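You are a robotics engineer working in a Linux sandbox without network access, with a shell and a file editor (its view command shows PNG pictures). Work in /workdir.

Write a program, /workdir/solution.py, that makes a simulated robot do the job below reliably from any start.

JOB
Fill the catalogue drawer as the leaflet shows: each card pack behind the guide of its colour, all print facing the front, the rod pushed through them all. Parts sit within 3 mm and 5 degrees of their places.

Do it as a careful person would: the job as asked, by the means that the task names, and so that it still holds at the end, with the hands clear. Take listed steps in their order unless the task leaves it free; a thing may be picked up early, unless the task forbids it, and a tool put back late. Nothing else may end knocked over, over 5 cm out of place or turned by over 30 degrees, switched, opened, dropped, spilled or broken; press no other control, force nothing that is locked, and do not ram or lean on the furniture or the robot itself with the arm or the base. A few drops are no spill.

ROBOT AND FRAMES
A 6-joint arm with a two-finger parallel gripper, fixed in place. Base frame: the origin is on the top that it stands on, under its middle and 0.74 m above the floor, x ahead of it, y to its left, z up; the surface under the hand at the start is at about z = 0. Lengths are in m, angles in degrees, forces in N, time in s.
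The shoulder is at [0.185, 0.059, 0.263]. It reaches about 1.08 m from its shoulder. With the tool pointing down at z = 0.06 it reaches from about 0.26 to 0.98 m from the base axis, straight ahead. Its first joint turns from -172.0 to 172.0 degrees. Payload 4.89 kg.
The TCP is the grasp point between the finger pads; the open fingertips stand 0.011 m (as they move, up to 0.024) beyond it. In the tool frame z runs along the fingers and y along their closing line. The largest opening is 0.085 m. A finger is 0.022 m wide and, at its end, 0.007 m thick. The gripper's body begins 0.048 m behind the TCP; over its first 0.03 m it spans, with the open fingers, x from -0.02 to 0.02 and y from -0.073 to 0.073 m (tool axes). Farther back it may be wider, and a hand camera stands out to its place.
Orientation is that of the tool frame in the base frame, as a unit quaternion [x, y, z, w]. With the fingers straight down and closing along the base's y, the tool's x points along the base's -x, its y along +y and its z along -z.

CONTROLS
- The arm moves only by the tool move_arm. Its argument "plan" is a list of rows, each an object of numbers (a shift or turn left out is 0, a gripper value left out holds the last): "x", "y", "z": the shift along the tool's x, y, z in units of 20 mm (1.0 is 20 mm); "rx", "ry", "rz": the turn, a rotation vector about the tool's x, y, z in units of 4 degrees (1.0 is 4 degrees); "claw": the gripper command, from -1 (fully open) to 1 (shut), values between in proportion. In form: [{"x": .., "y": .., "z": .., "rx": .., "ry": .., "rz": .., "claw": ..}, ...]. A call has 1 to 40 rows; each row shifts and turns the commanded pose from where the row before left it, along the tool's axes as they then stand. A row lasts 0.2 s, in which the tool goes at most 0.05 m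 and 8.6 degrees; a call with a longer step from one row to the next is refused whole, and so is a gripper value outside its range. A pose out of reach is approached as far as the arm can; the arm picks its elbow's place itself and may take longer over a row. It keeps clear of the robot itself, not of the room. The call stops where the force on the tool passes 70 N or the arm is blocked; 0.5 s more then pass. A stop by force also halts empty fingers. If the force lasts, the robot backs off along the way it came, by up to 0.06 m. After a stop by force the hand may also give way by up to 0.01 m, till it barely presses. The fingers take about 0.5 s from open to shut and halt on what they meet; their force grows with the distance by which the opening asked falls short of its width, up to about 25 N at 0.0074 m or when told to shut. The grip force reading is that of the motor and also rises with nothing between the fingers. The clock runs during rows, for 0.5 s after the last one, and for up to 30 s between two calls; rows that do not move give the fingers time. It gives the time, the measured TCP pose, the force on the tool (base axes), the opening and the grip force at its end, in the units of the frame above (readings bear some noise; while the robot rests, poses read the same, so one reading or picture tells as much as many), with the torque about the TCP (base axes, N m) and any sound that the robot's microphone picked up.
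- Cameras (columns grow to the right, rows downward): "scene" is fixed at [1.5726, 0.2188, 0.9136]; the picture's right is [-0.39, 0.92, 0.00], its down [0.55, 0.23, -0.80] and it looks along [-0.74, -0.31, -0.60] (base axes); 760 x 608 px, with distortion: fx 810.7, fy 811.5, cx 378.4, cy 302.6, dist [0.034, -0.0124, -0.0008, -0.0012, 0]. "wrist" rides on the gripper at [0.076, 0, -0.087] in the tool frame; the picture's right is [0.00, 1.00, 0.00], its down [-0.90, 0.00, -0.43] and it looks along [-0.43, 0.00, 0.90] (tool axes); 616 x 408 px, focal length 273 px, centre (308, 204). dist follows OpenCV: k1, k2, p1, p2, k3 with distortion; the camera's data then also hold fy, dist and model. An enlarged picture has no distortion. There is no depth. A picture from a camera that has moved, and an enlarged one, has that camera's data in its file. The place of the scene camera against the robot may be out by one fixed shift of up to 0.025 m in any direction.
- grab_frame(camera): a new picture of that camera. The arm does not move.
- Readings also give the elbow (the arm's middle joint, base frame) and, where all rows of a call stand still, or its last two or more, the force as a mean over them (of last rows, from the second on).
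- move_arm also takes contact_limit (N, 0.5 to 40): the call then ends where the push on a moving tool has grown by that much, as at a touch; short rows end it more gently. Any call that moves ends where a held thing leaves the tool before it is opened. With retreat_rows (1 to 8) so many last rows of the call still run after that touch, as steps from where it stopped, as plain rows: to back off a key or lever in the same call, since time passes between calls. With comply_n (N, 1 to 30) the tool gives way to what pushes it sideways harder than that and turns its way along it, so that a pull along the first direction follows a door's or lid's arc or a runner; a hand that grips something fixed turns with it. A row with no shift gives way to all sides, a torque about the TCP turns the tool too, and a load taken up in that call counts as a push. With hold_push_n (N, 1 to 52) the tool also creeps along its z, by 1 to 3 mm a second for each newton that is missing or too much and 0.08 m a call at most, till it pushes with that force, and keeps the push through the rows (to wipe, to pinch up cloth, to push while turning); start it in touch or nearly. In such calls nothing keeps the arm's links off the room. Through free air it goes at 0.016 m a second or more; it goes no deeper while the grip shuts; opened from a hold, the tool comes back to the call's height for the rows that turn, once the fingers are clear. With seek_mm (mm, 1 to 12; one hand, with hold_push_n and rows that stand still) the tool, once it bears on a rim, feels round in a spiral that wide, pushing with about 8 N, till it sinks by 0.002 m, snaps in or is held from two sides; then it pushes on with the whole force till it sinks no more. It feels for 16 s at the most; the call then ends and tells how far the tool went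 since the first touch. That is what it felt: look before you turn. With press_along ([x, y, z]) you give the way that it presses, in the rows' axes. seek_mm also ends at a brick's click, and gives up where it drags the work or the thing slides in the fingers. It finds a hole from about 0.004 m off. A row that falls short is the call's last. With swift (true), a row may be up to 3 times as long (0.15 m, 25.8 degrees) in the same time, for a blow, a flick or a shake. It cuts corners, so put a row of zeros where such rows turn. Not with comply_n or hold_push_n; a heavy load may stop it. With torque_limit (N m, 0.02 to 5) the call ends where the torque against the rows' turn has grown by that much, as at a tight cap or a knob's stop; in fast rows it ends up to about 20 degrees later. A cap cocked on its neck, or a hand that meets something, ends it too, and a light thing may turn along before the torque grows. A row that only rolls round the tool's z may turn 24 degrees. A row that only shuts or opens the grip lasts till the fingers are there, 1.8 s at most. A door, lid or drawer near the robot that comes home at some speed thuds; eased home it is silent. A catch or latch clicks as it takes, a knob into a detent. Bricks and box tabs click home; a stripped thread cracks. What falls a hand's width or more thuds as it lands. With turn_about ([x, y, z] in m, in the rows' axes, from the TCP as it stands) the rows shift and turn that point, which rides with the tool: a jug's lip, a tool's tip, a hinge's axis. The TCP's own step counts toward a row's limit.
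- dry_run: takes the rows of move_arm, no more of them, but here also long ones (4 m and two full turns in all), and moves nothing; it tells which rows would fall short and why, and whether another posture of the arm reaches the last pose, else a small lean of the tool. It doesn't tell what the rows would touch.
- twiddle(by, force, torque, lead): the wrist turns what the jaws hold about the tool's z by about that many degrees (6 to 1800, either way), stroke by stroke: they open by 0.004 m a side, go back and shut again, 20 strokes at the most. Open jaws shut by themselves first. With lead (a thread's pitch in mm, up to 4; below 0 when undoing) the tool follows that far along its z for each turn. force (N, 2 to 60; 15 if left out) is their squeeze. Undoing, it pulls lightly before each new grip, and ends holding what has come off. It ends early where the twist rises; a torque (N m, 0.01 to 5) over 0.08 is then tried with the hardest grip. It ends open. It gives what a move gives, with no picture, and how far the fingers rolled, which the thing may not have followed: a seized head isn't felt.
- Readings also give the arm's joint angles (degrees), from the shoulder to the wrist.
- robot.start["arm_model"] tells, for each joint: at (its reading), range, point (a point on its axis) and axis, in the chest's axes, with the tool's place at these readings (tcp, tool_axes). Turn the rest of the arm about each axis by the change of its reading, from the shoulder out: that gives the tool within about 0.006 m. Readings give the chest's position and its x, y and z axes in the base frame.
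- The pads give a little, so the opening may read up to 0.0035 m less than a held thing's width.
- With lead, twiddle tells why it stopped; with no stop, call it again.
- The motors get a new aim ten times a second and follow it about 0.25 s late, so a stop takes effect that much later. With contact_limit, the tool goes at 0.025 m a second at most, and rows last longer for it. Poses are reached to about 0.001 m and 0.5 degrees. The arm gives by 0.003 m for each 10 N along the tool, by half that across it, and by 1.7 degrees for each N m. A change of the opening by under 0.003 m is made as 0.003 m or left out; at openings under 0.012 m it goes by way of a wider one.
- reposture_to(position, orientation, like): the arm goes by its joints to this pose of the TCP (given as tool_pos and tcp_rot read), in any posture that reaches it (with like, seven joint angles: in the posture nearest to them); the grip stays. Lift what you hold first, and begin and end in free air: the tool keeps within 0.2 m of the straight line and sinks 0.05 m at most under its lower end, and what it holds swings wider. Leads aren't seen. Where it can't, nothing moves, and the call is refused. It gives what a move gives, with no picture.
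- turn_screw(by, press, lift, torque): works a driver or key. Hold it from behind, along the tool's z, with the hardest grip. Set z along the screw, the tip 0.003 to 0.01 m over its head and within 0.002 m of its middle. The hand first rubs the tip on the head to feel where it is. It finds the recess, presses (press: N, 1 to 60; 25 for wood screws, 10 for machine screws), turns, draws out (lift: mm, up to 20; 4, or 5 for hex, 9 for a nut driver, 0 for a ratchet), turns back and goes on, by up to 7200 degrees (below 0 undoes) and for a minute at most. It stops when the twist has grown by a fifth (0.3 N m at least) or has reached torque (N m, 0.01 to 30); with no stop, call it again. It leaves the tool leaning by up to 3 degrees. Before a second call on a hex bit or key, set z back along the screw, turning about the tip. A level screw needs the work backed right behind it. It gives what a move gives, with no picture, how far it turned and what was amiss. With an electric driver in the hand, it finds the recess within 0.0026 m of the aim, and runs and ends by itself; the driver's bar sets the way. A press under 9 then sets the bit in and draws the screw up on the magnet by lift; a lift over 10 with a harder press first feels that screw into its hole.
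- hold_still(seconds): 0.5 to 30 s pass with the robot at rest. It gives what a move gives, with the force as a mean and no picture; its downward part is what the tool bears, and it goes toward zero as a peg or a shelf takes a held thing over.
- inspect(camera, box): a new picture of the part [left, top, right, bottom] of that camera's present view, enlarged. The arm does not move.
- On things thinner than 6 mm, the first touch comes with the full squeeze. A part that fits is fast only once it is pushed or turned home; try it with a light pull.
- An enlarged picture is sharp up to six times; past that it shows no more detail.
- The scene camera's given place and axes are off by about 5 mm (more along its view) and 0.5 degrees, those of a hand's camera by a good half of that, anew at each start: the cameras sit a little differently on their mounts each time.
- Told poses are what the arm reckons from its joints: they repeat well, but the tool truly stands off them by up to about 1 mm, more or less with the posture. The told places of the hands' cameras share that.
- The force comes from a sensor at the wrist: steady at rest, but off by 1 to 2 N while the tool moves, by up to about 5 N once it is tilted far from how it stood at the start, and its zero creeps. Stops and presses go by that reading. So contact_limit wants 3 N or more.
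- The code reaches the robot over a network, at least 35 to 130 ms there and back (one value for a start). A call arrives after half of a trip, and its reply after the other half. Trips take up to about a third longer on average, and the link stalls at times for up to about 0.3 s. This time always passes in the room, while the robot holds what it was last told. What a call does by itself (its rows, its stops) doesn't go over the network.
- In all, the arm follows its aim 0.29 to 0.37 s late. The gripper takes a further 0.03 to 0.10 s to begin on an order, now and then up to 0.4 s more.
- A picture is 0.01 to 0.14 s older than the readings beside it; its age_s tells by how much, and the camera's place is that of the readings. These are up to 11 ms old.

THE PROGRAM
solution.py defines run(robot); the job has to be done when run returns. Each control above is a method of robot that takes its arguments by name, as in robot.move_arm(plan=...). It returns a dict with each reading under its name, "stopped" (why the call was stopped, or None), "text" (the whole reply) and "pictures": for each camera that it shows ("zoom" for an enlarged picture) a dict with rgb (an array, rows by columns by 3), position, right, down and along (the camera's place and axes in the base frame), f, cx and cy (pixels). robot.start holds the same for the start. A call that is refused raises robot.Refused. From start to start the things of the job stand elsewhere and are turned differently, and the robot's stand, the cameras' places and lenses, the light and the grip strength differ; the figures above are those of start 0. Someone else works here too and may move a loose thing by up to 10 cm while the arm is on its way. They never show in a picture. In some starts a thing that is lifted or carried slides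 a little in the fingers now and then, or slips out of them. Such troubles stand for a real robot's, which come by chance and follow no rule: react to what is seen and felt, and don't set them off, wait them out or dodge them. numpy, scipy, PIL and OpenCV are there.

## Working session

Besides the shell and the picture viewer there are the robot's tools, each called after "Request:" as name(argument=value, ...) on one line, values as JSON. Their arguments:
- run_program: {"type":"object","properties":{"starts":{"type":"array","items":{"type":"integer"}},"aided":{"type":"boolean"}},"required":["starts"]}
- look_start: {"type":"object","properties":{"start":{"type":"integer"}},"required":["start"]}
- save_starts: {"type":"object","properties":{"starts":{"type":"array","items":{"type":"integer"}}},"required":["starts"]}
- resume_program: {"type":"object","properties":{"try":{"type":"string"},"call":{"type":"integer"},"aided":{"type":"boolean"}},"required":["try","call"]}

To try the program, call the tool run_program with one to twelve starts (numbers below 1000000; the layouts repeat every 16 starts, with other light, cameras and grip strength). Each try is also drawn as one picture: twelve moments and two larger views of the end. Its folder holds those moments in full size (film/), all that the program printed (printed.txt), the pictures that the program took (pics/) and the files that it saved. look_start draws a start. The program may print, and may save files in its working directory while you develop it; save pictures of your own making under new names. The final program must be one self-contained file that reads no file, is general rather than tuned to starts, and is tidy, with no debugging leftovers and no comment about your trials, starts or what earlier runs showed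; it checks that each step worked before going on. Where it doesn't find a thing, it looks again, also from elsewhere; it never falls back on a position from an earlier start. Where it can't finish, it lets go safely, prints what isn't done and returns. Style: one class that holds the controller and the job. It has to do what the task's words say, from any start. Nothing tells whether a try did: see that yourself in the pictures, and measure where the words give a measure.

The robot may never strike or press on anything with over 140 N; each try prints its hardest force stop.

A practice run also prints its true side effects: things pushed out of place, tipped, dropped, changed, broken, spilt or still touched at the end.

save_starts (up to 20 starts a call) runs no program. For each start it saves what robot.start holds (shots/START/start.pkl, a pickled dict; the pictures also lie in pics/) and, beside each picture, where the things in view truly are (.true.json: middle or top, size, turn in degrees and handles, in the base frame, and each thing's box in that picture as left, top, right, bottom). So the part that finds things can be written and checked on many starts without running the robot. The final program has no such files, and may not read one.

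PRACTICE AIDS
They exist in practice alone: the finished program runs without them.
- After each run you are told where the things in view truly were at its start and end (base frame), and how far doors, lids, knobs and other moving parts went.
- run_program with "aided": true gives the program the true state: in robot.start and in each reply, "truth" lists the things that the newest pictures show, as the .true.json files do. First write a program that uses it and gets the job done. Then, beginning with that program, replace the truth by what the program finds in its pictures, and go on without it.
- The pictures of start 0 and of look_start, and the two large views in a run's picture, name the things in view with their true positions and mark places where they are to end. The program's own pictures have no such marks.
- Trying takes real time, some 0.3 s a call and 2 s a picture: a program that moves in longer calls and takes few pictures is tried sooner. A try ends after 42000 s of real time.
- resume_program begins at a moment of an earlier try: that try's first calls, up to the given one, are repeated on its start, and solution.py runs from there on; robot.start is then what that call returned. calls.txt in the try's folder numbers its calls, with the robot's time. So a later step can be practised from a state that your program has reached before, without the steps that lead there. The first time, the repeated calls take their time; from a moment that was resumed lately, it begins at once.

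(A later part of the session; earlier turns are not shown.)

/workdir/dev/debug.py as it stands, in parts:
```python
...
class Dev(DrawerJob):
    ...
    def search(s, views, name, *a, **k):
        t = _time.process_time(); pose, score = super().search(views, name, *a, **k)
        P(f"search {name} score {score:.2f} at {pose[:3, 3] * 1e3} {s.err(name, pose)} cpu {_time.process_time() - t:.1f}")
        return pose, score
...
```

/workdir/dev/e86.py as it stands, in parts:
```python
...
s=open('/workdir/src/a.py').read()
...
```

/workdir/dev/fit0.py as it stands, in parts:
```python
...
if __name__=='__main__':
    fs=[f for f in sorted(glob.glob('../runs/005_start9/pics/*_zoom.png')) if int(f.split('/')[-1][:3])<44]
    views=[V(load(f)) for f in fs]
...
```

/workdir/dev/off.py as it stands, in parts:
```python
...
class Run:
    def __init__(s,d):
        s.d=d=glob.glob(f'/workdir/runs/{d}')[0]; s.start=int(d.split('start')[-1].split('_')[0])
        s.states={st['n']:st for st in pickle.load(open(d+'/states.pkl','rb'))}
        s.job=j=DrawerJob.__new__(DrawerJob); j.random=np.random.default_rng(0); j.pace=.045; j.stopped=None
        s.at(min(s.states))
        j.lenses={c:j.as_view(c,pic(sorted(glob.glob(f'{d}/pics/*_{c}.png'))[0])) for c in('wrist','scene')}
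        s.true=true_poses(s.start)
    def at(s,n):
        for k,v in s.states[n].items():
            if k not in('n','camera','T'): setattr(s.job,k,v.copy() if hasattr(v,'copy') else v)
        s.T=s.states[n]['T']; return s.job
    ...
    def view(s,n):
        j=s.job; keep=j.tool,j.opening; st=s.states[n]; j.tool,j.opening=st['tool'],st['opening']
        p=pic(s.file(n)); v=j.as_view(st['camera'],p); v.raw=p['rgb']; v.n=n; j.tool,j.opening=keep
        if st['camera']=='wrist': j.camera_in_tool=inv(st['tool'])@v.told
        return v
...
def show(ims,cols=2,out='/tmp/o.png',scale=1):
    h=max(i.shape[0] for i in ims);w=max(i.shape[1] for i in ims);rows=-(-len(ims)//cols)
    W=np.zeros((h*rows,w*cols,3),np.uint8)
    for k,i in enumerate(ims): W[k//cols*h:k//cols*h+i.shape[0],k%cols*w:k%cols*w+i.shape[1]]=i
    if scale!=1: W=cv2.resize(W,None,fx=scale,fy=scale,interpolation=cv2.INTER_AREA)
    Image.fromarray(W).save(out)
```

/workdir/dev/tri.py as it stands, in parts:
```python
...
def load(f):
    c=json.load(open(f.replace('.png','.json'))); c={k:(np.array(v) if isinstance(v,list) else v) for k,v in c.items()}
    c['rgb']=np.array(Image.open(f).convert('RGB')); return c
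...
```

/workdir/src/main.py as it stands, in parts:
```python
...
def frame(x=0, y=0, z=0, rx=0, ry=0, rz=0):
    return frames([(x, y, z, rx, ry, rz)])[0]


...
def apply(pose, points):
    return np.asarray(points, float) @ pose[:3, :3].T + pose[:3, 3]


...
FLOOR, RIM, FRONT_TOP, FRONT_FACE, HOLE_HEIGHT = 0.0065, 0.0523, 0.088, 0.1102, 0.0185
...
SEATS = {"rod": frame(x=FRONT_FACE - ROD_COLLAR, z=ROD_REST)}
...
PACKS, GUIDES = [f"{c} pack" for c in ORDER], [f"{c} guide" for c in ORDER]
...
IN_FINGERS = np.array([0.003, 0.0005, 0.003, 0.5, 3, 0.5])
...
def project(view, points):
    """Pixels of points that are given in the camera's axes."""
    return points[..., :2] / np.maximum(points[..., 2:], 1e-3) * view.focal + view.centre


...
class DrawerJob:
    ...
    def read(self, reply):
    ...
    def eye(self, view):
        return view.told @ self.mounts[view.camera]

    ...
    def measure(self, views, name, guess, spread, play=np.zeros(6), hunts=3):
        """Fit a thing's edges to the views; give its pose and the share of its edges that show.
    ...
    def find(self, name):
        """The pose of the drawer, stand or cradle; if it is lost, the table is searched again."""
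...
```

View /tmp/k.png

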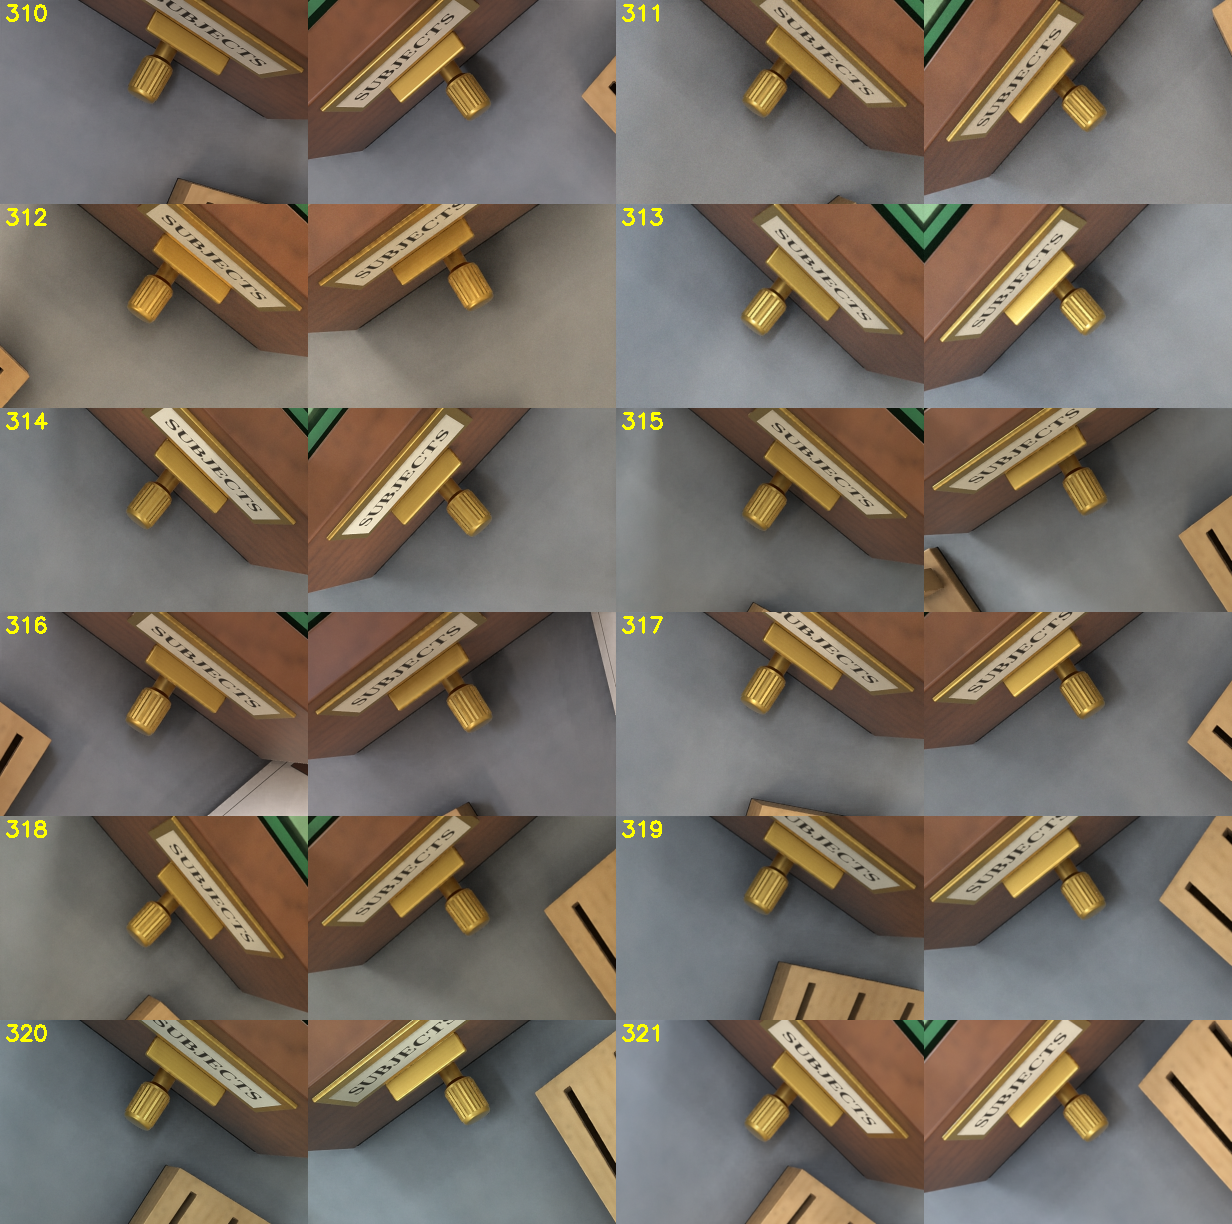

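```bash
cd /workdir; ls runs/088_start312/ runs/088_start312/film; ls runs/088_start312/pics | grep png | tr '\n' ' ' | sed 's/_zoom.png//g' | cut -c1-900; echo; sed -n '340,410p' runs/088_start312/calls.txt | cut -c1-150; sed -n 1,130p src/b.py | sed -n '/def refit/,/def spot/p' | head -70
```

```text
runs/088_start312/:
calls.txt
film
film.png
pics
printed.txt
solution.py

runs/088_start312/film:
00_0s.png
01_25s.png
02_68s.png
03_90s.png
04_131s.png
05_170s.png
06_244s.png
07_308s.png
08_425s.png
09_529s.png
10_700s.png
11_739s.png
000_scene.png 000_wrist.png 005_wrist.png 007_wrist.png 010_wrist.png 012_wrist.png 013 016 018 021 023 024 028 030 034 036 039 042 046 056 059 062 064 068 076 077 078 085 086 090 097 098 100 102 103 104 108 109 115 116 118 120 124 131 132 133 139 140 142 144 145 149 155 156 157 160 161 162 165 166 172 173 174 178 179 184 185 188 190 193 200 201 202 209 210 213 220 221 222 224 225 226 230 231 236 237 239 241 244 251 252 253 260 261 264 270 271 272 274 276 277 280 281 286 287 290 292 295 301 302 303 310 311 313 315 316 319 326 327 328 330 331 332 335 336 341 342 345 347 350 356 357 358 365 366 369 375 376 377 379 380 381 385 386 391 392 394 396 398 400 404 410 411 412 415 423 425 426 438 440 441 451 453 454 456 459 460 

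340 595.2 s inspect
341 599.8 s move_arm
342 601.4 s move_arm
343 603.1 s move_arm
344 604.6 s move_arm
345 604.8 s inspect
346 604.9 s inspect
347 607.2 s move_arm
348 607.3 s inspect
349 612.5 s move_arm
350 612.6 s inspect
351 615.5 s move_arm
352 615.6 s inspect
353 621.2 s move_arm
354 621.3 s inspect
355 625.5 s move_arm
356 628.2 s move_arm
357 628.4 s inspect
358 631.2 s move_arm
359 632.3 s move_arm
360 634.1 s move_arm
361 635.4 s move_arm
362 643.8 s move_arm
363 643.9 s inspect
364 644.0 s inspect
365 644.2 s inspect
366 648.3 s move_arm
367 654.0 s move_arm
368 654.2 s inspect
369 658.5 s move_arm
370 664.5 s move_arm
371 666.0 s move_arm
372 667.8 s move_arm
373 670.3 s move_arm
374 673.1 s move_arm
375 673.2 s inspect
376 677.6 s move_arm
377 677.8 s inspect
378 677.9 s inspect
379 680.0 s move_arm
380 683.0 s move_arm
381 685.5 s move_arm
382 686.6 s move_arm
383 695.4 s move_arm
384 700.0 s move_arm
385 701.2 s move_arm
386 702.9 s move_arm
387 705.2 s move_arm
388 707.1 s move_arm
389 707.2 s inspect
390 709.9 s move_arm
391 710.0 s inspect
392 710.2 s inspect
393 711.6 s move_arm
394 713.6 s move_arm
395 716.1 s move_arm
396 717.2 s move_arm
397 720.8 s move_arm
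398 721.9 s move_arm
399 723.7 s move_arm
400 726.0 s move_arm
401 728.2 s move_arm
402 728.4 s inspect
403 731.0 s move_arm
404 731.1 s inspect
405 731.2 s inspect
406 733.5 s move_arm
407 733.6 s inspect
408 737.8 s move_arm
409 737.9 s inspect
410 738.9 s inspect
```

```bash
cd /workdir; python3 - <<'E'
import cv2,numpy as np
d='runs/088_start312/pics/'
t=[]
for n in (310,311,341,342,365,366,398,400,456,459,460,392):
    im=cv2.resize(cv2.imread(f'{d}{n}_zoom.png'),(500,340),interpolation=cv2.INTER_AREA); cv2.putText(im,str(n),(5,20),0,.7,(0,255,255),2); t.append(im)
cv2.imwrite('/tmp/o.png',np.vstack([np.hstack(t[i:i+3]) for i in range(0,12,3)]))
E
grep -n "def refit" -A16 src/main.py; grep -n "def locate_drawer" -A22 src/main.py; grep -n "def look_at" -A28 src/main.py;  grep -n "def confirm" -A16 src/main.py
```

```text
1011:    def refit(self, views, name, spread, *guesses, least=GOOD_MATCH, trust=1.04):
1012-        """Measure a thing from each guess, and keep the best pose if it is a good fit.
1013-
1014-        The fit that stays close by the first guess counts trust times as much as the others.
1015-        """
1016-        nearby, match = self.measure(views, name, guesses[0], spread, hunts=0)
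1017-        fits = [(nearby, trust * match)]
1018-        fits += [self.measure(views, name, guess, spread) for guess in guesses]
1019-        if max(match for _, match in fits) < 0.75:
1020-            fits += [self.measure(views, name, guess, 2 * spread) for guess in guesses]
1021-        pose, match = max(fits, key=lambda fit: fit[1])
1022-        if match > least:
1023-            self.poses.update(self.with_riders(name, pose))
1024-        return match > least
1025-
1026-    def confirm(self, views, name, spread, *guesses, **options):
1027-        """Like refit, but a fit that has jumped sideways, as onto a neighbour, doesn't count."""
1041:    def locate_drawer(self):
1042-        guess = level(self.find("drawer"))
1043-        if guess[:3, 0] @ self.frontward < 0:
1044-            guess = guess @ frame(x=-0.008) @ ABOUT
1045-        self.poses.update(self.with_riders("drawer", guess))
1046-        views = self.look_from_sides(guess, SHAPES["drawer"].bounds, 0.26)
1047-        if not self.refit(views, "drawer", 1.5 * ON_TABLE, *guess @ DRAWER_SHIFTS):
1048-            self.lose("drawer")
1049-        return views
1050-
1051-    def locate_pack(self, name):
1052-        views = self.look_from_sides(self.poses[name], SHAPES[name].bounds, 0.23)
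1053-        if not self.refit(views, name, ON_TABLE, level(self.poses[name])):
1054-            self.lose(name)
1055-        self.poses[name] = self.facing(views, name, self.poses[name])
1056-
1057-    def sort_guides(self, views):
1058-        """Tell by colour which slot of the stand each waiting guide is in; give those found.
1059-
1060-        The white one may look grey in the shade, so only its edges can tell that it is missing.
1061-        """
1062-        names = [name for name in GUIDES if name not in self.seated]
1063-        slots = level(self.poses["stand"]) @ np.array(SLOTS)
908:    def look_at(self, points, offset, turns=range(0, 360, 15)):
909-        """Picture the points with the wrist camera, from about that offset to their middle."""
910-        def cost(pose):
911-            camera = pose @ self.camera_in_tool
912-            shown = in_picture(lens, project(lens, apply(inv(camera), probes)), 10)
913-            shown &= ~behind(probes, camera[:3, 3], [(pose, hand_boxes(self.opening))])
914-            return 4 * norm(camera[:3, 3] - eye) - shown.mean() + 0.004 * len(sweep(self.aim, pose))
915-
916-        eye, lens, mount = points.mean(0) + offset, self.lenses["wrist"], self.camera_in_tool[:3, 3]
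917-        probes = np.r_[points, (points + points.mean(0)) / 2]
918-        for x, y in np.outer([0, 0.06, 0.12, 0.2], unit(self.middle - eye[:2])):
919-            poses = [self.within_reach(frame(*eye + [x, y, z], rz=turn) @ DOWN @ frame(*-mount))
920-                     for turn in turns for z in (0, 0.06, 0.15)]
921-            poses = [pose for pose, gap in zip(poses, self.clearance(np.array(poses)))
922-                     if gap > 0.02 and reachable(pose)]
923-            if poses:
924-                self.travel(min(poses, key=cost), exactly=False)
925-                return self.close_view("wrist", points, 0.025)
926-        raise RuntimeError("there is no place to look from")
927-
928-    def survey(self):
929-        """Wide views of the whole work area, taken from slightly other places each time."""
930-        self.rise(SURVEY_HEIGHT, 0.045)
931-        if not self.held:
932-            self.grip(0.085)
933-        views = []
934-        for x, y, turn in SURVEY_STOPS:
935-            place = self.middle + [x, y] + self.random.uniform(-0.02, 0.02, 2)
936-            pose = frame(*place, SURVEY_HEIGHT, rz=turn) @ DOWN
1026:    def confirm(self, views, name, spread, *guesses, **options):
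1027-        """Like refit, but a fit that has jumped sideways, as onto a neighbour, doesn't count."""
1028-        return (self.refit(views, name, spread, *guesses, **options)
1029-                and abs(between(guesses[0], self.poses[name])[1]) < 0.006)
1030-
1031-    def find(self, name):
1032-        """The pose of the drawer, stand or cradle; if it is lost, the table is searched again."""
1033-        if name not in self.poses:
1034-            riders = {"drawer": self.seated, "stand": set(GUIDES) - set(self.seated)}.get(name, ())
1035-            self.poses = {key: pose for key, pose in self.poses.items() if key not in riders}
1036-            self.spot(self.survey(), [name])
1037-        if name not in self.poses:
1038-            raise RuntimeError(f"the {name} isn't to be seen")
1039-        return self.poses[name]
1040-
1041-    def locate_drawer(self):
1042-        guess = level(self.find("drawer"))
```

View /tmp/o.png

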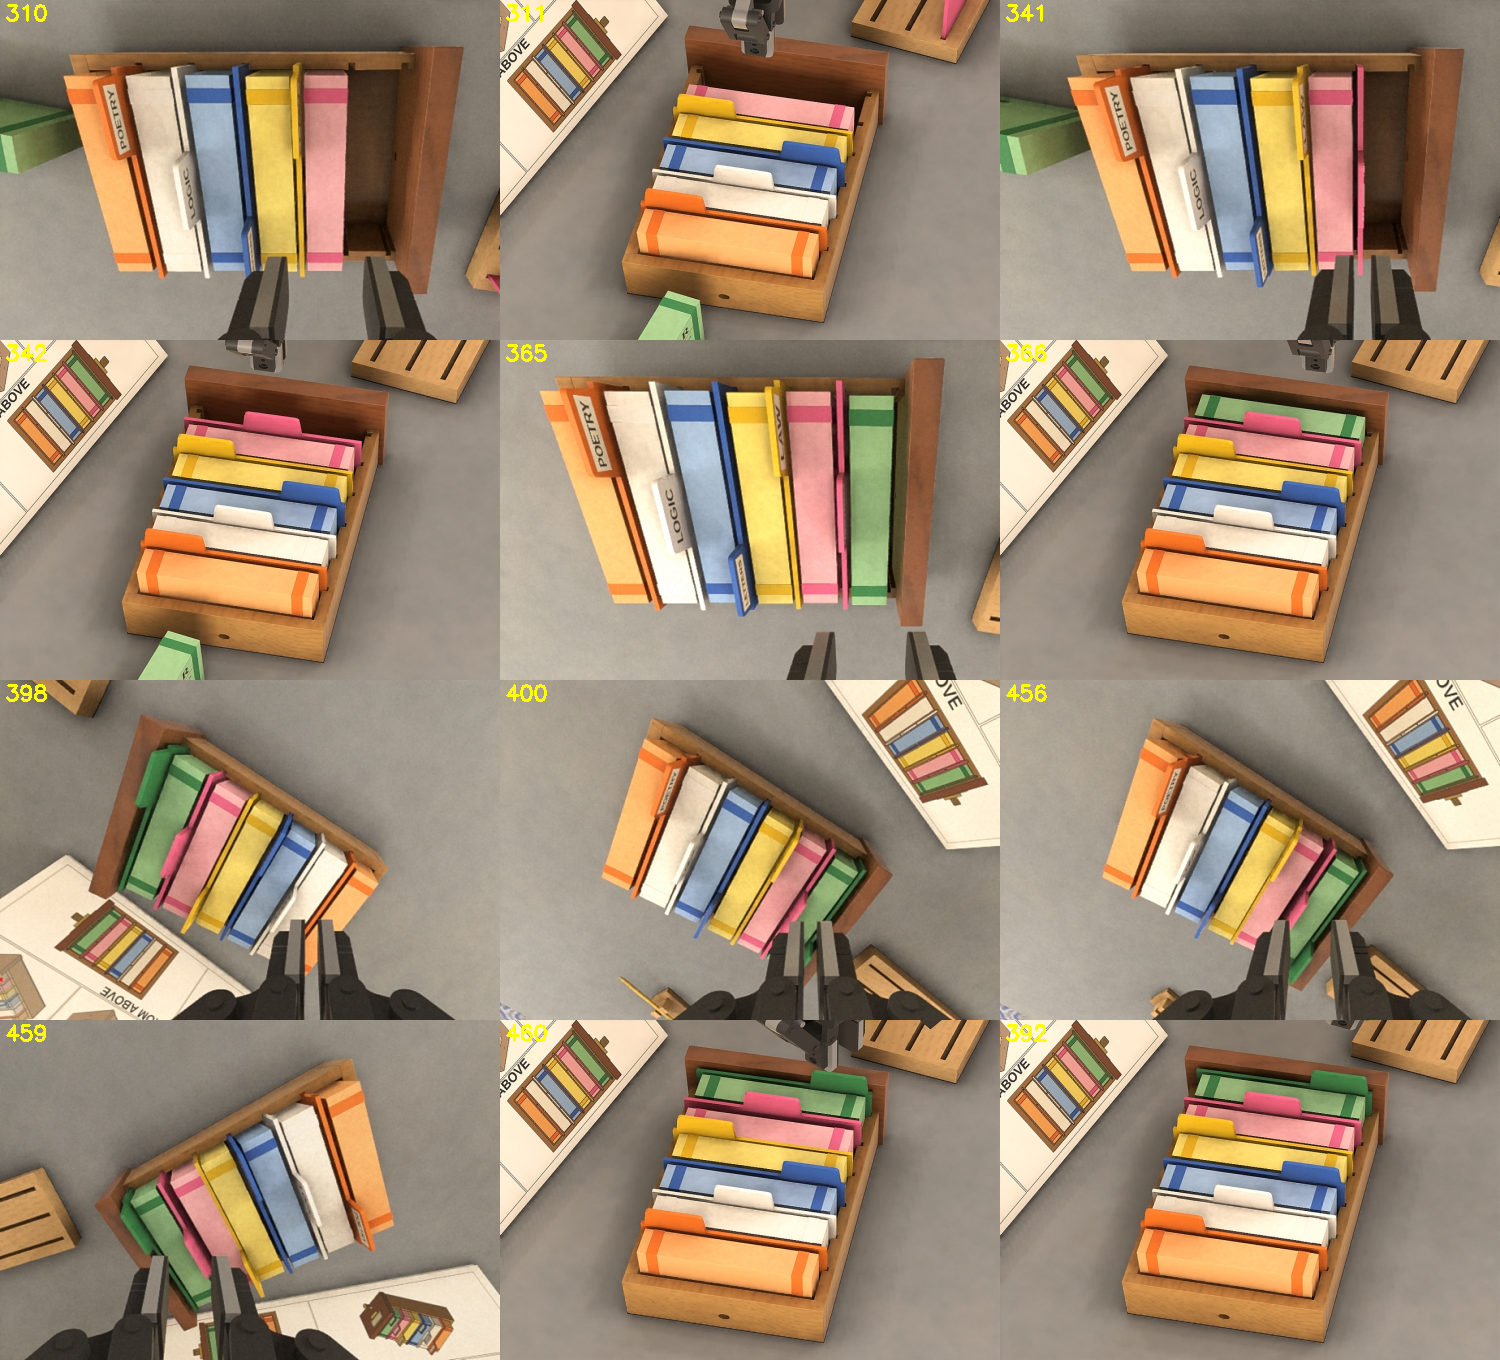

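```bash
cd /workdir; python3 - <<'E'
import cv2,numpy as np,json
d='runs/088_start312/pics/'
t=[]
for n in (411,412,415,423,425,426,438,440,441,451,453,454):
    im=cv2.imread(f'{d}{n}_zoom.png')
    if im.shape[1]>700: im=im[60:332,250:650]
    im=cv2.resize(im,(400,272),interpolation=cv2.INTER_AREA); cv2.putText(im,str(n),(5,20),0,.7,(0,255,255),2); t.append(im)
cv2.imwrite('/tmp/o.png',np.vstack([np.hstack(t[i:i+3]) for i in range(0,12,3)]))
E
for r in runs/084_start408; do awk "/> show_rod/{f=1} f" $r/log.txt | grep -v "^measure0\|measure drawer" | cut -c1-170 | head -62; done
```

```text
> show_rod [] (after call 349)
  #350 t=608 move 19  p=[ 436.3 -358.3  157.5] w=4.4 F=[0.2, 0.5, -0.6] M=[-0.03, 0.07, -0.02]   
measure rod pics [351, 352] match 0.93 moved [ 1.16  0.08  0.43 -0.    0.16  0.01] ERR [ 0.2 -0.9  1.2] yaw 0.5 tilt 15 cpu 0.1
HOLD rod tool in part [ -7.61  -0.12 -17.26  -0.02  -5.16   0.05] vs seat [ -9.77   0.23 122.94  -0.05   0.03  94.89]
  #354 t=612 move 14  p=[ 180.9 -406.6  145.1] w=4.4 F=[0.9, 0.4, -0.4] M=[-0.02, 0.12, 0.0]   
  #355 t=618 move 25 {'contact_limit': 4} p=[ 183.3 -411.2   35.1] w=4.4 F=[0.0, 0.4, -0.3] M=[-0.02, -0.02, 0.01]   
> enter_hole [] (after call 356)
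  #357 t=620 move 17 {'contact_limit': 6} p=[ 197.3 -407.3   34.9] w=4.4 F=[-0.5, -0.2, -0.6] M=[0.02, 0.03, -0.01] stopped in row 10: the force on the tool changed by as
    feel False vs seat [225.87  -0.76   0.31   0.05  -0.14  -0.12]
  #358 t=622 move 4  p=[ 190.6 -408.9   35.3] w=4.4 F=[0.8, 0.0, -0.7] M=[0.04, 0.11, 0.0]   
  #359 t=624 move 15 {'contact_limit': 6} p=[ 197.4 -407.5   34.8] w=4.4 F=[-0.1, -0.5, -0.3] M=[0.08, 0.05, -0.02] stopped in row 8: the force on the tool changed by as 
    feel False vs seat [226.11  -0.51   0.09   0.17  -1.08  -0.12]
  #360 t=626 move 4  p=[ 192.  -409.    35.1] w=4.4 F=[0.8, 0.0, -0.4] M=[0.05, 0.1, 0.01]   
  #361 t=628 move 16 {'contact_limit': 6} p=[ 197.2 -407.9   34.8] w=4.4 F=[-0.1, 0.1, 0.2] M=[0.0, 0.1, 0.01] stopped in row 10: the force on the tool changed by as much
    feel False vs seat [225.76  -0.28   0.37  -0.05   1.02   0.22]
  #362 t=630 move 4  p=[ 191.1 -409.3   34.5] w=4.4 F=[1.3, -0.2, -0.3] M=[0.05, 0.2, -0.02]   
  #363 t=634 move 17 {'contact_limit': 6} p=[ 209.5 -404.6   34.7] w=4.4 F=[0.1, 0.0, -0.2] M=[0.01, -0.01, -0.02]   
    feel True vs seat [213.86  -0.6   -0.09  -0.25  -1.73  -0.12]
  #364 t=635 move 5 {'contact_limit': 8} p=[ 219.5 -402.1   34.8] w=4.4 F=[0.4, 0.0, 0.0] M=[0.02, 0.01, 0.01]   
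    feel True vs seat [203.59  -0.68   0.    -0.27  -1.84  -0.12]
> release [] (after call 364)
  #365 t=637 move 1  p=[ 219.6 -402.1   34.8] w=8.1 F=[0.4, -0.1, 0.4] M=[0.03, 0.06, 0.0]   
  #366 t=638 move 5  p=[ 219.6 -401.7   60.3] w=8.1 F=[0.9, 0.1, 0.0] M=[-0.01, 0.14, 0.0]   
  #367 t=641 move 8  p=[ 219.6 -401.7  199.7] w=8.1 F=[1.2, -0.1, -0.5] M=[0.04, 0.2, -0.01]   
> gauge_rod [] (after call 367)
  #368 t=644 move 12  p=[ 142.  -437.1  168.6] w=8.1 F=[1.6, 0.4, 0.2] M=[-0.03, 0.25, -0.02]   
  #370 t=649 move 20  p=[ 130.8 -408.9  167.9] w=8.1 F=[1.0, -0.9, 0.0] M=[0.15, 0.14, 0.01]   
measure rod pics [369, 371] match 0.81 moved [ 0.75 -0.85  0.27 -0.    0.1  -0.22] ERR [-0.4 -0.5  0.4] yaw 0.4 tilt 12 cpu 0.1
> advance_rod [] (after call 372)
  #373 t=652 move 1  p=[ 130.8 -408.8  167.8] w=24.8 F=[1.1, -0.8, 0.0] M=[0.14, 0.15, 0.01]   
  #374 t=654 move 11  p=[ 104.9 -430.7   67.4] w=24.8 F=[1.2, -0.4, 0.9] M=[0.08, 0.2, 0.0]   
CLOSE rod [124.   0.  -4.] along [ 0.  0. -1.] dir -1.0
  #375 t=657 move 8 {'contact_limit': 4} p=[ 105.7 -430.7   27.8] w=24.8 F=[0.7, 0.3, 0.7] M=[-0.03, 0.13, 0.01]   
  #376 t=658 move 1  p=[ 105.6 -430.8   27.8] w=15.5 F=[0.9, -0.2, 1.0] M=[0.0, 0.16, 0.01]   
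  #377 t=667 move 40 {'contact_limit': 5} p=[ 204.8 -406.    37.6] w=15.5 F=[0.5, -0.1, -0.3] M=[-0.01, 0.15, 0.0]   
  #378 t=676 move 40 {'contact_limit': 5} p=[ 301.7 -382.2   37.4] w=15.5 F=[0.4, 0.0, -0.4] M=[-0.11, 0.12, -0.07]   
  #379 t=677 move 2 {'contact_limit': 5} p=[ 301.7 -382.2   37.4] w=15.5 F=[0.8, -0.2, -0.6] M=[-0.08, 0.15, -0.06]   
    feel True vs seat [ 2.09 -1.34  0.85  0.05  0.24  0.28]
> release [] (after call 379)
  #380 t=678 move 1  p=[ 301.7 -382.1   37.4] w=20.0 F=[0.6, 0.3, 0.2] M=[-0.05, 0.11, 0.01]   
  #381 t=679 move 5  p=[ 301.7 -382.    62.7] w=20.0 F=[0.3, 0.0, -0.3] M=[0.0, 0.06, 0.0]   
  #382 t=682 move 8  p=[ 302.  -382.2  200.2] w=20.0 F=[1.2, 0.0, -0.2] M=[0.0, 0.2, -0.02]   
< advance_rod False
> gauge_rod [] (after call 382)
  #383 t=683 move 5  p=[ 195.5 -387.8  175.1] w=20.0 F=[1.0, 0.3, 0.3] M=[-0.02, 0.16, -0.01]   
  #385 t=686 move 9  p=[ 203.6 -430.5  175.4] w=20.0 F=[1.3, -0.1, 0.2] M=[0.03, 0.24, 0.0]   
measure rod pics [384, 386] match 0.81 moved [ 0.09 -1.47  0.26 -0.   -0.14  0.53] ERR [0.  0.7 0.5] yaw 0.2 tilt 15 cpu 0.0
> advance_rod [] (after call 387)
  #388 t=687 move 1  p=[ 203.6 -430.5  175.4] w=24.8 F=[0.9, 0.2, -0.1] M=[-0.01, 0.16, -0.01]   
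  #389 t=689 move 6  p=[ 297.9 -383.2   76.2] w=24.8 F=[0.4, -0.7, 0.5] M=[0.11, 0.09, 0.02]   
CLOSE rod [124.   0.  -4.] along [-0.17  0.   -0.98] dir -1.0
  #390 t=692 move 8 {'contact_limit': 4} p=[ 299.  -383.2   36.8] w=24.8 F=[1.4, -0.3, 1.0] M=[0.05, 0.25, 0.02]   
  #391 t=693 move 1  p=[ 299.  -383.2   36.8] w=15.5 F=[0.8, -0.4, 0.7] M=[0.05, 0.2, 0.02]   
  #392 t=696 move 11 {'contact_limit': 5} p=[ 301.4 -382.3   37.7] w=15.5 F=[-0.2, -0.3, 0.5] M=[0.04, 0.09, 0.01] stopped in row 11: the force on the tool changed by as 
    feel False vs seat [-1.47 -0.5   0.03  0.2  -0.41 -0.04]
> release [] (after call 392)
  #393 t=697 move 1  p=[ 301.4 -382.3   37.6] w=18.9 F=[0.0, 0.1, 0.4] M=[-0.01, 0.04, 0.0]   
  #394 t=699 move 5  p=[ 301.2 -382.7   62.6] w=19.2 F=[1.2, -0.4, -0.1] M=[0.06, 0.21, -0.01]   
  #395 t=701 move 8  p=[ 301.  -381.4  200.6] w=19.2 F=[1.0, -0.6, -0.4] M=[0.11, 0.16, 0.01]   
< advance_rod True
> gauge_rod [] (after call 395)
  #396 t=703 move 7  p=[ 195.2 -387.6  176.4] w=18.9 F=[1.1, 0.0, 0.3] M=[0.02, 0.19, 0.0]   
```

View /tmp/o.png

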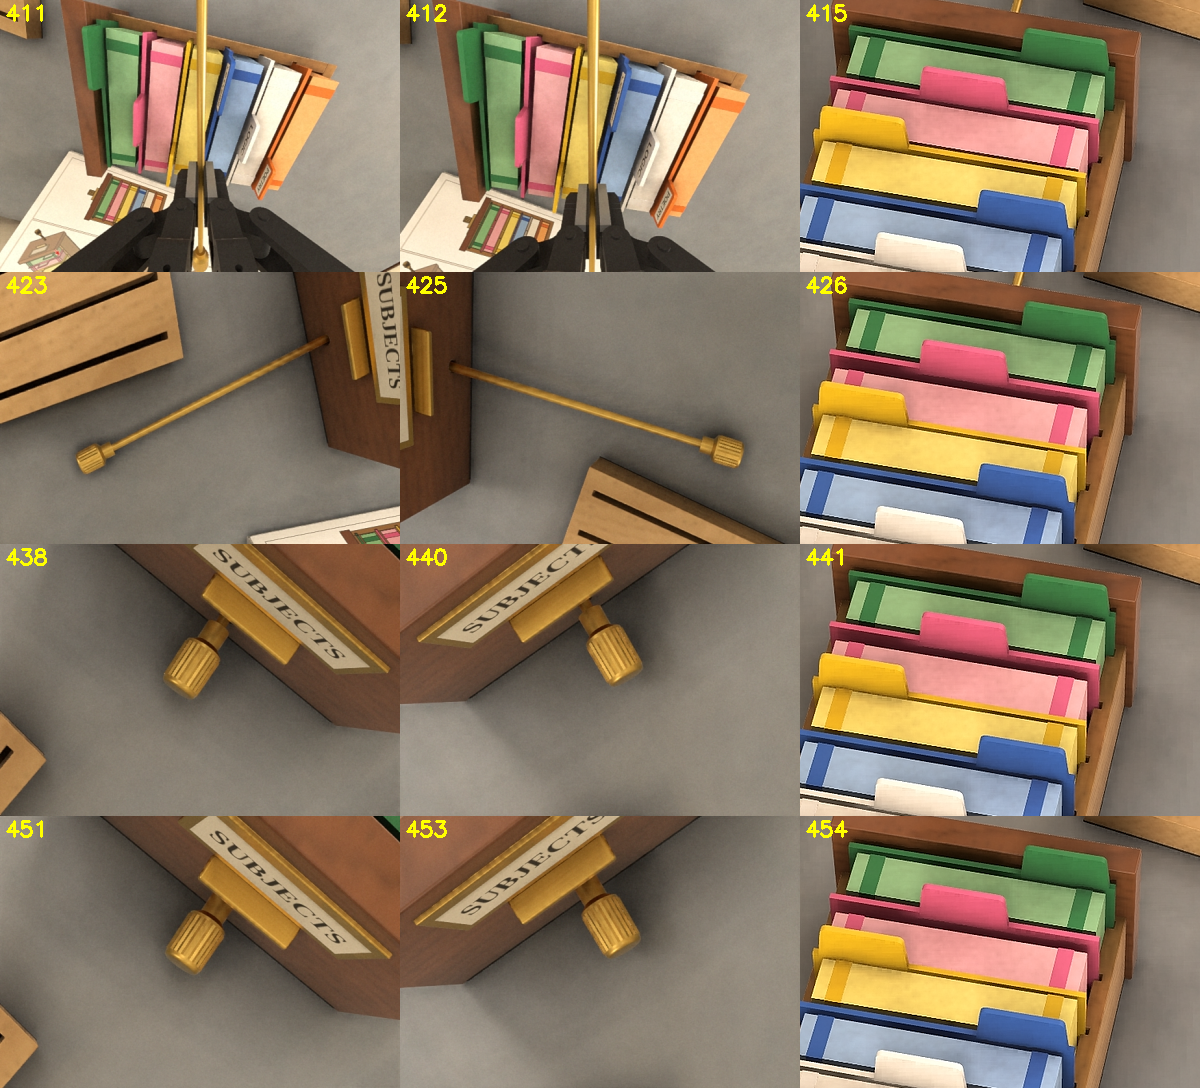

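```bash
cd /workdir/dev; sed -n 1,75p debug.py | cut -c1-220; cat > t12.py <<'E'
from off import *
import re
for d in sorted(glob.glob('/workdir/runs/'+sys.argv[1])):
    if not os.path.exists(d+'/states.pkl') or not os.path.exists(d+'/log.txt'): continue
    L=open(d+'/log.txt').read()
    if 'HOLD rod' not in L or '> advance_rod' not in L: continue
    S=[s for s in pickle.load(open(d+'/states.pkl','rb')) if s['camera']=='scene' and s['T'] and all(p in s['T'] for p in PACKS+['drawer'])]
    n0=int(re.findall(r'> enter_hole \[\] \(after call (\d+)',L)[-1]) if 'enter_hole' in L else None
    if n0 is None: continue
    S=[s for s in S if s['n']>=n0]
    if len(S)<2: continue
    def offs(s):
        T=s['T']; D=frame(*T['drawer']['centre'][:2],rz=T['drawer']['yaw'])
        return np.array([apply(inv(D),T[p]['centre'])[0]-SEATS[p][0,3] for p in PACKS[::-1]])*1e3
    O=np.array([offs(s) for s in S]); pre=L[:L.rindex('HOLD rod')].splitlines()[-1]
    m=re.search(r'moved \[(.*?)\] ERR \[(.*?)\] yaw (\S+)',pre); mv=np.array(m.group(1).split(),float); er=np.array(m.group(2).split(),float)
    seg=L[L.rindex('> enter_hole'):]; seg=seg[:seg.find('> release')]
    dep=226-float(re.findall(r'vs seat \[ *(\S+)',seg)[-1])
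    print(d[-12:].replace('start',''),'mv z %.1f p %.2f err y %.1f z %.1f'%(mv[2],mv[4],er[1],er[2]),'tries',seg.count("limit': 6"),'d %.0f'%dep,'1st',(O[1]-O[0]).round().astype(int),'rest',(O[-1]-O[1]).round().astype(int))
E
python3 t12.py '0[678]*'
```

```text
# ======================= development only =======================
import time as _time, pickle as _pickle, traceback as _tb
np.set_printoptions(suppress=True, linewidth=220, precision=2)
_LOG = open('log.txt', 'w')
def P(*a): print(*a, file=_LOG, flush=True)
_NAMES = {"catalogue drawer": "drawer", "brass drawer rod": "rod", "rod cradle": "cradle", "slotted stand": "stand", "leaflet": "leaflet"}
for _c in ORDER: _NAMES[_c + " card pack"] = _c + " pack"; _NAMES[_c + " guide board"] = _c + " guide"
def MM(v): return np.round(np.asarray(v) * [1e3, 1e3, 1e3, 1, 1, 1], 2)
class Spy:
    def __init__(s, r): s.r = r; s.start = r.start; s.Refused = r.Refused; s.T = {}; s.n = 0; s.clock = 0; s.take(r.start)
    def take(s, d):
        for t in d.get('truth', None) or []:
            if t['name'] in _NAMES: s.T[_NAMES[t['name']]] = t
        s.clock = d.get('clock', s.clock)
    def __getattr__(s, k):
        def f(**kw):
            s.n += 1
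            d = getattr(s.r, k)(**kw); s.take(d); s.last = d
            if k == 'move_arm':
                extra = {a: b for a, b in d.items() if 'sound' in a or 'heard' in a}
                P(f"  #{s.n} t={s.clock:.0f} move {len(kw['plan'])} {({a: b for a, b in kw.items() if a != 'plan'} or '')} p={np.round(np.array(d['tool_pos'])*1e3,1)} w={d['gripper_width']*1e3:.1f} F={d['wrist_force']} M
            return d
        return f
class Dev(DrawerJob):
    def __init__(s, robot):
        s.states = []
        spy = Spy(robot)
        if len(robot.start.get('pictures', {})) < 2:
            spy.start = dict(robot.start, pictures={c: robot.grab_frame(camera=c)['pictures'][c] for c in ('scene', 'wrist')})
            if 'tool_pos' not in spy.start: spy.start = dict(robot.hold_still(seconds=0.5), pictures=spy.start['pictures'])
        super().__init__(spy)
        if 'RESUME' in globals():
            import base64
            st = _pickle.loads(base64.b64decode(RESUME))
            if isinstance(st, list): st = min(st, key=lambda q: norm(q['tool'] - s.tool))
            for k, v in st.items():
                if k == 'T': spy.T = v
                elif k not in ('n', 'camera', 'tool', 'opening'): setattr(s, k, v)
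            if s.table is None and s.leaflet is not None: s.table = frame(*s.leaflet[:2, 3], rz=90 * round(heading(s.leaflet) / 90))
    def err(s, name, pose):
        t = s.robot.T.get(name)
        if t is None: return ''
        c = apply(pose, SHAPES[name].bounds.mean(0) * [0, 0, 1]) if name != 'leaflet' else apply(pose, [0, .021, .133])
        return f"ERR {np.round((c - t['centre']) * 1e3, 1)} yaw {(heading(pose) - t['yaw'] + 180) % 360 - 180:.1f} tilt {t.get('tilt')}"
    def state(s):
        return dict(mounts=dict(s.mounts), poses=dict(s.poses), leaflet=s.leaflet, table=s.table, last_seen=dict(s.last_seen), grey=dict(s.grey), seated=list(s.seated), held=s.held, in_hand=s.in_hand, tool=s.tool, openin
    def as_view(s, camera, picture):
        v = super().as_view(camera, picture); v.n = s.robot.n
        if hasattr(s, 'threaded'):
            s.states.append(dict(s.state(), n=v.n, camera=camera, T=dict(s.robot.T)))
            _pickle.dump(s.states, open('states.pkl', 'wb'))
        return v
    def measure(s, views, name, guess, *a, **k):
        t = _time.process_time(); pose, match = super().measure(views, name, guess, *a, **k)
        P(f"measure{'0' if k.get('hunts') == 0 else ''} {name} pics {[v.n for v in views]} match {match:.2f} moved {MM(between(guess, pose))} {s.err(name, pose)} cpu {_time.process_time() - t:.1f}")
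        return pose, match
    def search(s, views, name, *a, **k):
        t = _time.process_time(); pose, score = super().search(views, name, *a, **k)
        P(f"search {name} score {score:.2f} at {pose[:3, 3] * 1e3} {s.err(name, pose)} cpu {_time.process_time() - t:.1f}")
        return pose, score
    def search_fallen(s, views, name, *a, **k):
        t = _time.process_time(); r = super().search_fallen(views, name, *a, **k)
        P(f"search_fallen {name} n {len(r)} {s.err(name, r[0]) if r else ''} cpu {_time.process_time() - t:.1f}")
        return r
    def calibrate(s, views, *a):
        t = _time.process_time(); m = super().calibrate(views, *a)
        P(f"calibrate {views[0].camera} pics {[v.n for v in views]} mount {MM(between(np.eye(4), s.mounts[views[0].camera]))} {s.err('drawer', s.poses['drawer'])} cpu {_time.process_time() - t:.1f}")
        return m
    def facing(s, views, name, pose):
        inks = [[round(float(s.ink(v, name, p)), 2) for v in views] for p in (pose, pose @ ABOUT)]
        P('ink', name, inks)
        pose = super().facing(views, name, pose); P('facing', name, s.err(name, pose)); return pose
    def check_hold(s, *a, **k):
064_163 mv z 0.5 p -0.03 err y -0.1 z 1.1 tries 1 d 57 1st [0 0 0 0 0 0] rest [0 0 0 0 0 0]
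064_165 mv z 2.4 p -0.06 err y -0.0 z 1.6 tries 1 d -0 1st [0 0 0 0 0 0] rest [0 0 0 0 0 0]
064_172 mv z 0.4 p 0.04 err y 0.1 z 0.3 tries 1 d 62 1st [0 0 0 0 0 0] rest [-1  0  0  0  0  0]
064_175 mv z 0.2 p 0.11 err y 0.7 z 1.1 tries 1 d 79 1st [0 0 0 0 0 0] rest [0 0 0 0 0 0]
066_165 mv z 1.4 p 3.02 err y -0.1 z 0.4 tries 1 d 59 1st [0 0 0 0 0 0] rest [0 0 0 0 0 0]
067_165 mv z 3.0 p -0.03 err y -0.3 z 0.3 tries 1 d 108 1st [0 0 1 0 0 0] rest [0 0 0 0 0 0]
072_203 mv z 1.2 p -0.54 err y 1.1 z 0.8 tries 1 d 112 1st [ 0  0 -1  0  0  0] rest [0 0 0 0 0 0]
073_214 mv z 0.8 p 0.15 err y -0.2 z 0.9 tries 1 d 70 1st [0 0 0 0 0 0] rest [0 1 0 0 0 0]
073_215 mv z 0.5 p 0.11 err y 0.1 z 0.5 tries 1 d 72 1st [0 0 0 0 0 0] rest [0 1 0 0 0 0]
073_216 mv z 0.0 p -0.23 err y -0.7 z 0.8 tries 1 d 87 1st [0 0 0 0 0 0] rest [ 0 -1  0  0  0  0]
073_217 mv z 0.6 p -0.06 err y -1.2 z 0.2 tries 1 d 101 1st [0 0 0 0 0 0] rest [0 0 0 0 0 0]
073_218 mv z 0.5 p -0.04 err y -0.0 z 0.8 tries 1 d 78 1st [0 0 0 0 0 0] rest [0 0 0 0 0 0]
073_220 mv z -0.2 p 0.16 err y -0.1 z 0.4 tries 1 d 64 1st [0 0 0 0 0 0] rest [0 0 0 0 0 0]
073_221 mv z 1.6 p 2.23 err y 0.3 z 0.7 tries 1 d 100 1st [0 0 0 0 0 0] rest [0 0 0 0 0 0]
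073_222 mv z 0.1 p 0.25 err y 0.2 z 0.6 tries 1 d 113 1st [0 0 0 0 0 0] rest [0 0 0 0 0 0]
073_223 mv z 0.7 p -0.10 err y -0.5 z -0.1 tries 1 d 78 1st [0 0 0 0 0 0] rest [ 0  0  0 -1  0  0]
073_224 mv z 1.2 p -0.30 err y -0.4 z 1.0 tries 1 d 78 1st [0 0 0 0 0 0] rest [0 0 0 0 0 0]
074_213 mv z 1.8 p -0.45 err y -0.1 z 1.1 tries 1 d 118 1st [ 0  0 -1  0  0  0] rest [0 0 0 0 0 0]
075_213 mv z 1.1 p 2.15 err y -0.3 z 0.6 tries 1 d 102 1st [0 0 1 0 0 0] rest [0 0 0 0 0 0]
075_219 mv z 0.6 p -0.13 err y -0.8 z 0.2 tries 1 d 113 1st [0 0 0 0 0 0] rest [0 0 0 0 0 0]
075_226 mv z 0.5 p -0.02 err y 0.1 z 0.7 tries 1 d 63 1st [0 0 0 0 0 0] rest [0 0 0 0 0 0]
075_227 mv z -0.5 p 0.16 err y -0.2 z 0.8 tries 1 d 58 1st [0 0 0 0 0 0] rest [0 0 0 0 0 0]
075_228 mv z 0.6 p -0.17 err y -0.5 z 0.1 tries 1 d 78 1st [0 0 0 0 0 0] rest [0 0 0 0 0 0]
075_229 mv z 1.0 p -0.21 err y 0.7 z 0.8 tries 1 d 107 1st [0 0 1 0 0 0] rest [0 0 0 0 0 0]
075_230 mv z 0.3 p 0.07 err y -0.6 z 0.6 tries 1 d 68 1st [0 1 0 0 0 0] rest [0 0 0 0 0 0]
075_232 mv z 0.0 p -0.11 err y 0.4 z 0.9 tries 1 d 87 1st [0 0 0 0 0 0] rest [ 0 -1  0  0  0  0]
075_233 mv z 0.1 p 0.12 err y 0.7 z 0.8 tries 1 d 98 1st [0 0 0 0 0 0] rest [0 0 0 0 0 0]
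077_225 mv z 1.4 p -0.03 err y -0.4 z 0.3 tries 1 d 79 1st [0 0 0 0 0 0] rest [0 0 0 0 0 0]
083_234 mv z -0.5 p 0.03 err y -0.1 z 1.1 tries 1 d 76 1st [0 1 0 0 0 0] rest [0 0 0 0 0 0]
083_444 mv z -1.1 p 0.13 err y 0.6 z 0.7 tries 1 d 63 1st [0 0 0 0 0 0] rest [0 0 0 0 0 0]
083_458 mv z 0.7 p 0.20 err y -1.0 z 0.6 tries 1 d 79 1st [-1  0  0  0  0  0] rest [0 0 0 0 0 0]
083_469 mv z -0.1 p 0.09 err y -0.8 z 0.5 tries 1 d 114 1st [0 0 0 0 0 0] rest [ 0  0 -1  0  0  0]
084_127 mv z -1.3 p -1.23 err y -0.3 z -1.7 tries 6 d 22 1st [0 0 0 0 0 0] rest [0 0 0 0 0 0]
084_400 mv z 0.2 p 1.93 err y -0.6 z 1.0 tries 1 d 70 1st [0 0 0 0 0 0] rest [0 1 0 0 0 0]
084_401 mv z 0.9 p -0.13 err y 0.1 z 0.3 tries 1 d 84 1st [0 0 0 0 0 0] rest [0 0 0 0 0 0]
084_402 mv z 0.1 p -0.22 err y 0.6 z 0.5 tries 1 d 64 1st [0 0 0 0 0 0] rest [0 0 0 0 0 0]
084_403 mv z 0.1 p 0.02 err y -0.2 z 0.7 tries 1 d 58 1st [0 0 0 0 0 0] rest [0 0 0 0 0 0]
084_404 mv z 0.5 p 0.09 err y -0.8 z 0.9 tries 1 d 78 1st [0 0 0 0 0 0] rest [0 0 0 0 0 0]
084_405 mv z 0.8 p -0.39 err y -0.3 z 1.3 tries 1 d 107 1st [0 0 0 0 0 0] rest [0 0 0 0 0 0]
084_406 mv z 0.8 p 0.40 err y 0.9 z 0.7 tries 1 d 69 1st [0 0 0 0 0 0] rest [0 1 0 0 0 0]
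084_407 mv z 0.9 p 0.03 err y -0.5 z 0.6 tries 1 d 72 1st [0 0 0 0 0 0] rest [0 0 0 0 0 0]
084_408 mv z 0.4 p 0.16 err y -0.9 z 1.2 tries 4 d 22 1st [0 0 0 0 0 0] rest [0 0 0 0 0 0]
084_409 mv z 0.5 p 0.02 err y 0.0 z 0.3 tries 1 d 101 1st [0 0 0 0 0 0] rest [0 0 0 0 0 0]
084_411 mv z 0.7 p 3.68 err y 0.2 z 1.4 tries 1 d 96 1st [0 0 0 0 0 0] rest [0 0 0 0 0 0]
087_127 mv z 1.8 p -0.29 err y 0.3 z -0.0 tries 1 d 82 1st [0 0 0 0 0 0] rest [1 1 1 1 1 1]
087_300 mv z -1.3 p 0.06 err y 0.7 z 0.9 tries 1 d 62 1st [0 0 0 0 0 0] rest [ 0 -1  0  0  0  0]
087_444 mv z 0.1 p -0.35 err y 0.2 z 0.4 tries 1 d 63 1st [0 0 0 0 0 0] rest [0 0 0 0 0 0]
087_458 mv z 0.6 p 0.01 err y -0.9 z 0.9 tries 4 d 22 1st [0 0 0 0 0 0] rest [0 0 0 0 0 0]
```

```bash
cd /workdir/dev; cat > t13.py <<'E'
from off import *
import re
Z=[]
for d in sorted(glob.glob('/workdir/runs/0[678]*')):
    if not os.path.exists(d+'/states.pkl') or not os.path.exists(d+'/log.txt'): continue
    L=open(d+'/log.txt').read()
    for n0 in map(int,re.findall(r'> enter_hole \[\] \(after call (\d+)',L)):
        for s in pickle.load(open(d+'/states.pkl','rb')):
            if s['n']==n0 and 'rod' in s['T'] and s['T']['rod']['centre'][2]<.03:
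                t=s['T']['rod']; Z.append((t['centre'][2]*1e3,s['poses']['rod'][2,3]*1e3,*np.array(t['foot_top_z'])*1e3))
Z=np.array(Z); print(len(Z),Z.mean(0),Z.std(0)); print(Z[:,0].tolist()); print(((Z[:,2]+Z[:,3])/2).tolist())
def rect(j,v,pose,xs,zs,y):
    X,Zz=np.meshgrid(xs,zs); P=np.stack([X,0*X+y,Zz],-1)
    return cv2.remap(v.raw,project(v,apply(inv(j.eye(v))@pose,P)).astype(np.float32),None,cv2.INTER_CUBIC)
ims=[]
def add(j,v,pose,y,z0):
    im=rect(j,v,pose,np.linspace(-.012,.012,288),np.linspace(.030-z0,.006-z0,288),y)
    for mm in range(6,31): cv2.line(im,(0,(30-mm)*12),(30 if mm%5 else 70,(30-mm)*12),(255,0,0),1)
    ims.append(im)
for r in ('087_start458','087_start127'):
  R=Run(r)
  for name,y in(('blue guide',-.0015),('pink guide',-.0015),('blue pack',-.012),('pink pack',-.012)):
    n=[n for n in sorted(R.states) if R.states[n]['camera']=='scene' and R.states[n]['held']==name][0]
    j=R.at(n); v=R.view(n); p,m=j.measure([v],name,j.poses[name],IN_FINGERS); add(j,v,p,y,FLOOR)
  add(j,v,j.poses['drawer']@frame(x=FRONT_FACE,rz=90),0,0)
show(ims,5)
E
python3 t13.py
```

```text
52 [17.65 18.24  6.65 28.69] [1.   0.72 2.43 2.18]
[19.0, 17.0, 17.0, 17.0, 16.0, 16.0, 18.0, 19.0, 15.0, 17.0, 18.0, 18.0, 17.0, 18.0, 19.0, 18.0, 16.0, 18.0, 18.0, 18.0, 17.0, 17.0, 18.0, 18.0, 19.0, 17.0, 17.0, 18.0, 17.0, 17.0, 17.0, 17.0, 17.0, 19.0, 18.0, 21.0, 19.0, 18.0, 18.0, 18.0, 18.0, 16.0, 17.0, 18.0, 18.0, 18.0, 18.0, 17.0, 18.0, 18.0, 19.0, 17.0]
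[18.5, 16.5, 17.0, 17.0, 16.0, 16.0, 18.0, 19.0, 15.0, 17.5, 18.0, 18.0, 17.0, 18.5, 19.0, 18.0, 16.5, 18.0, 18.0, 18.0, 17.5, 17.0, 18.0, 18.0, 19.0, 17.0, 17.5, 18.0, 17.5, 17.0, 17.5, 17.0, 17.5, 19.0, 17.5, 21.0, 18.5, 17.5, 18.5, 18.5, 17.5, 16.0, 17.0, 18.0, 18.0, 17.5, 18.0, 17.0, 17.5, 18.0, 19.0, 17.0]
```

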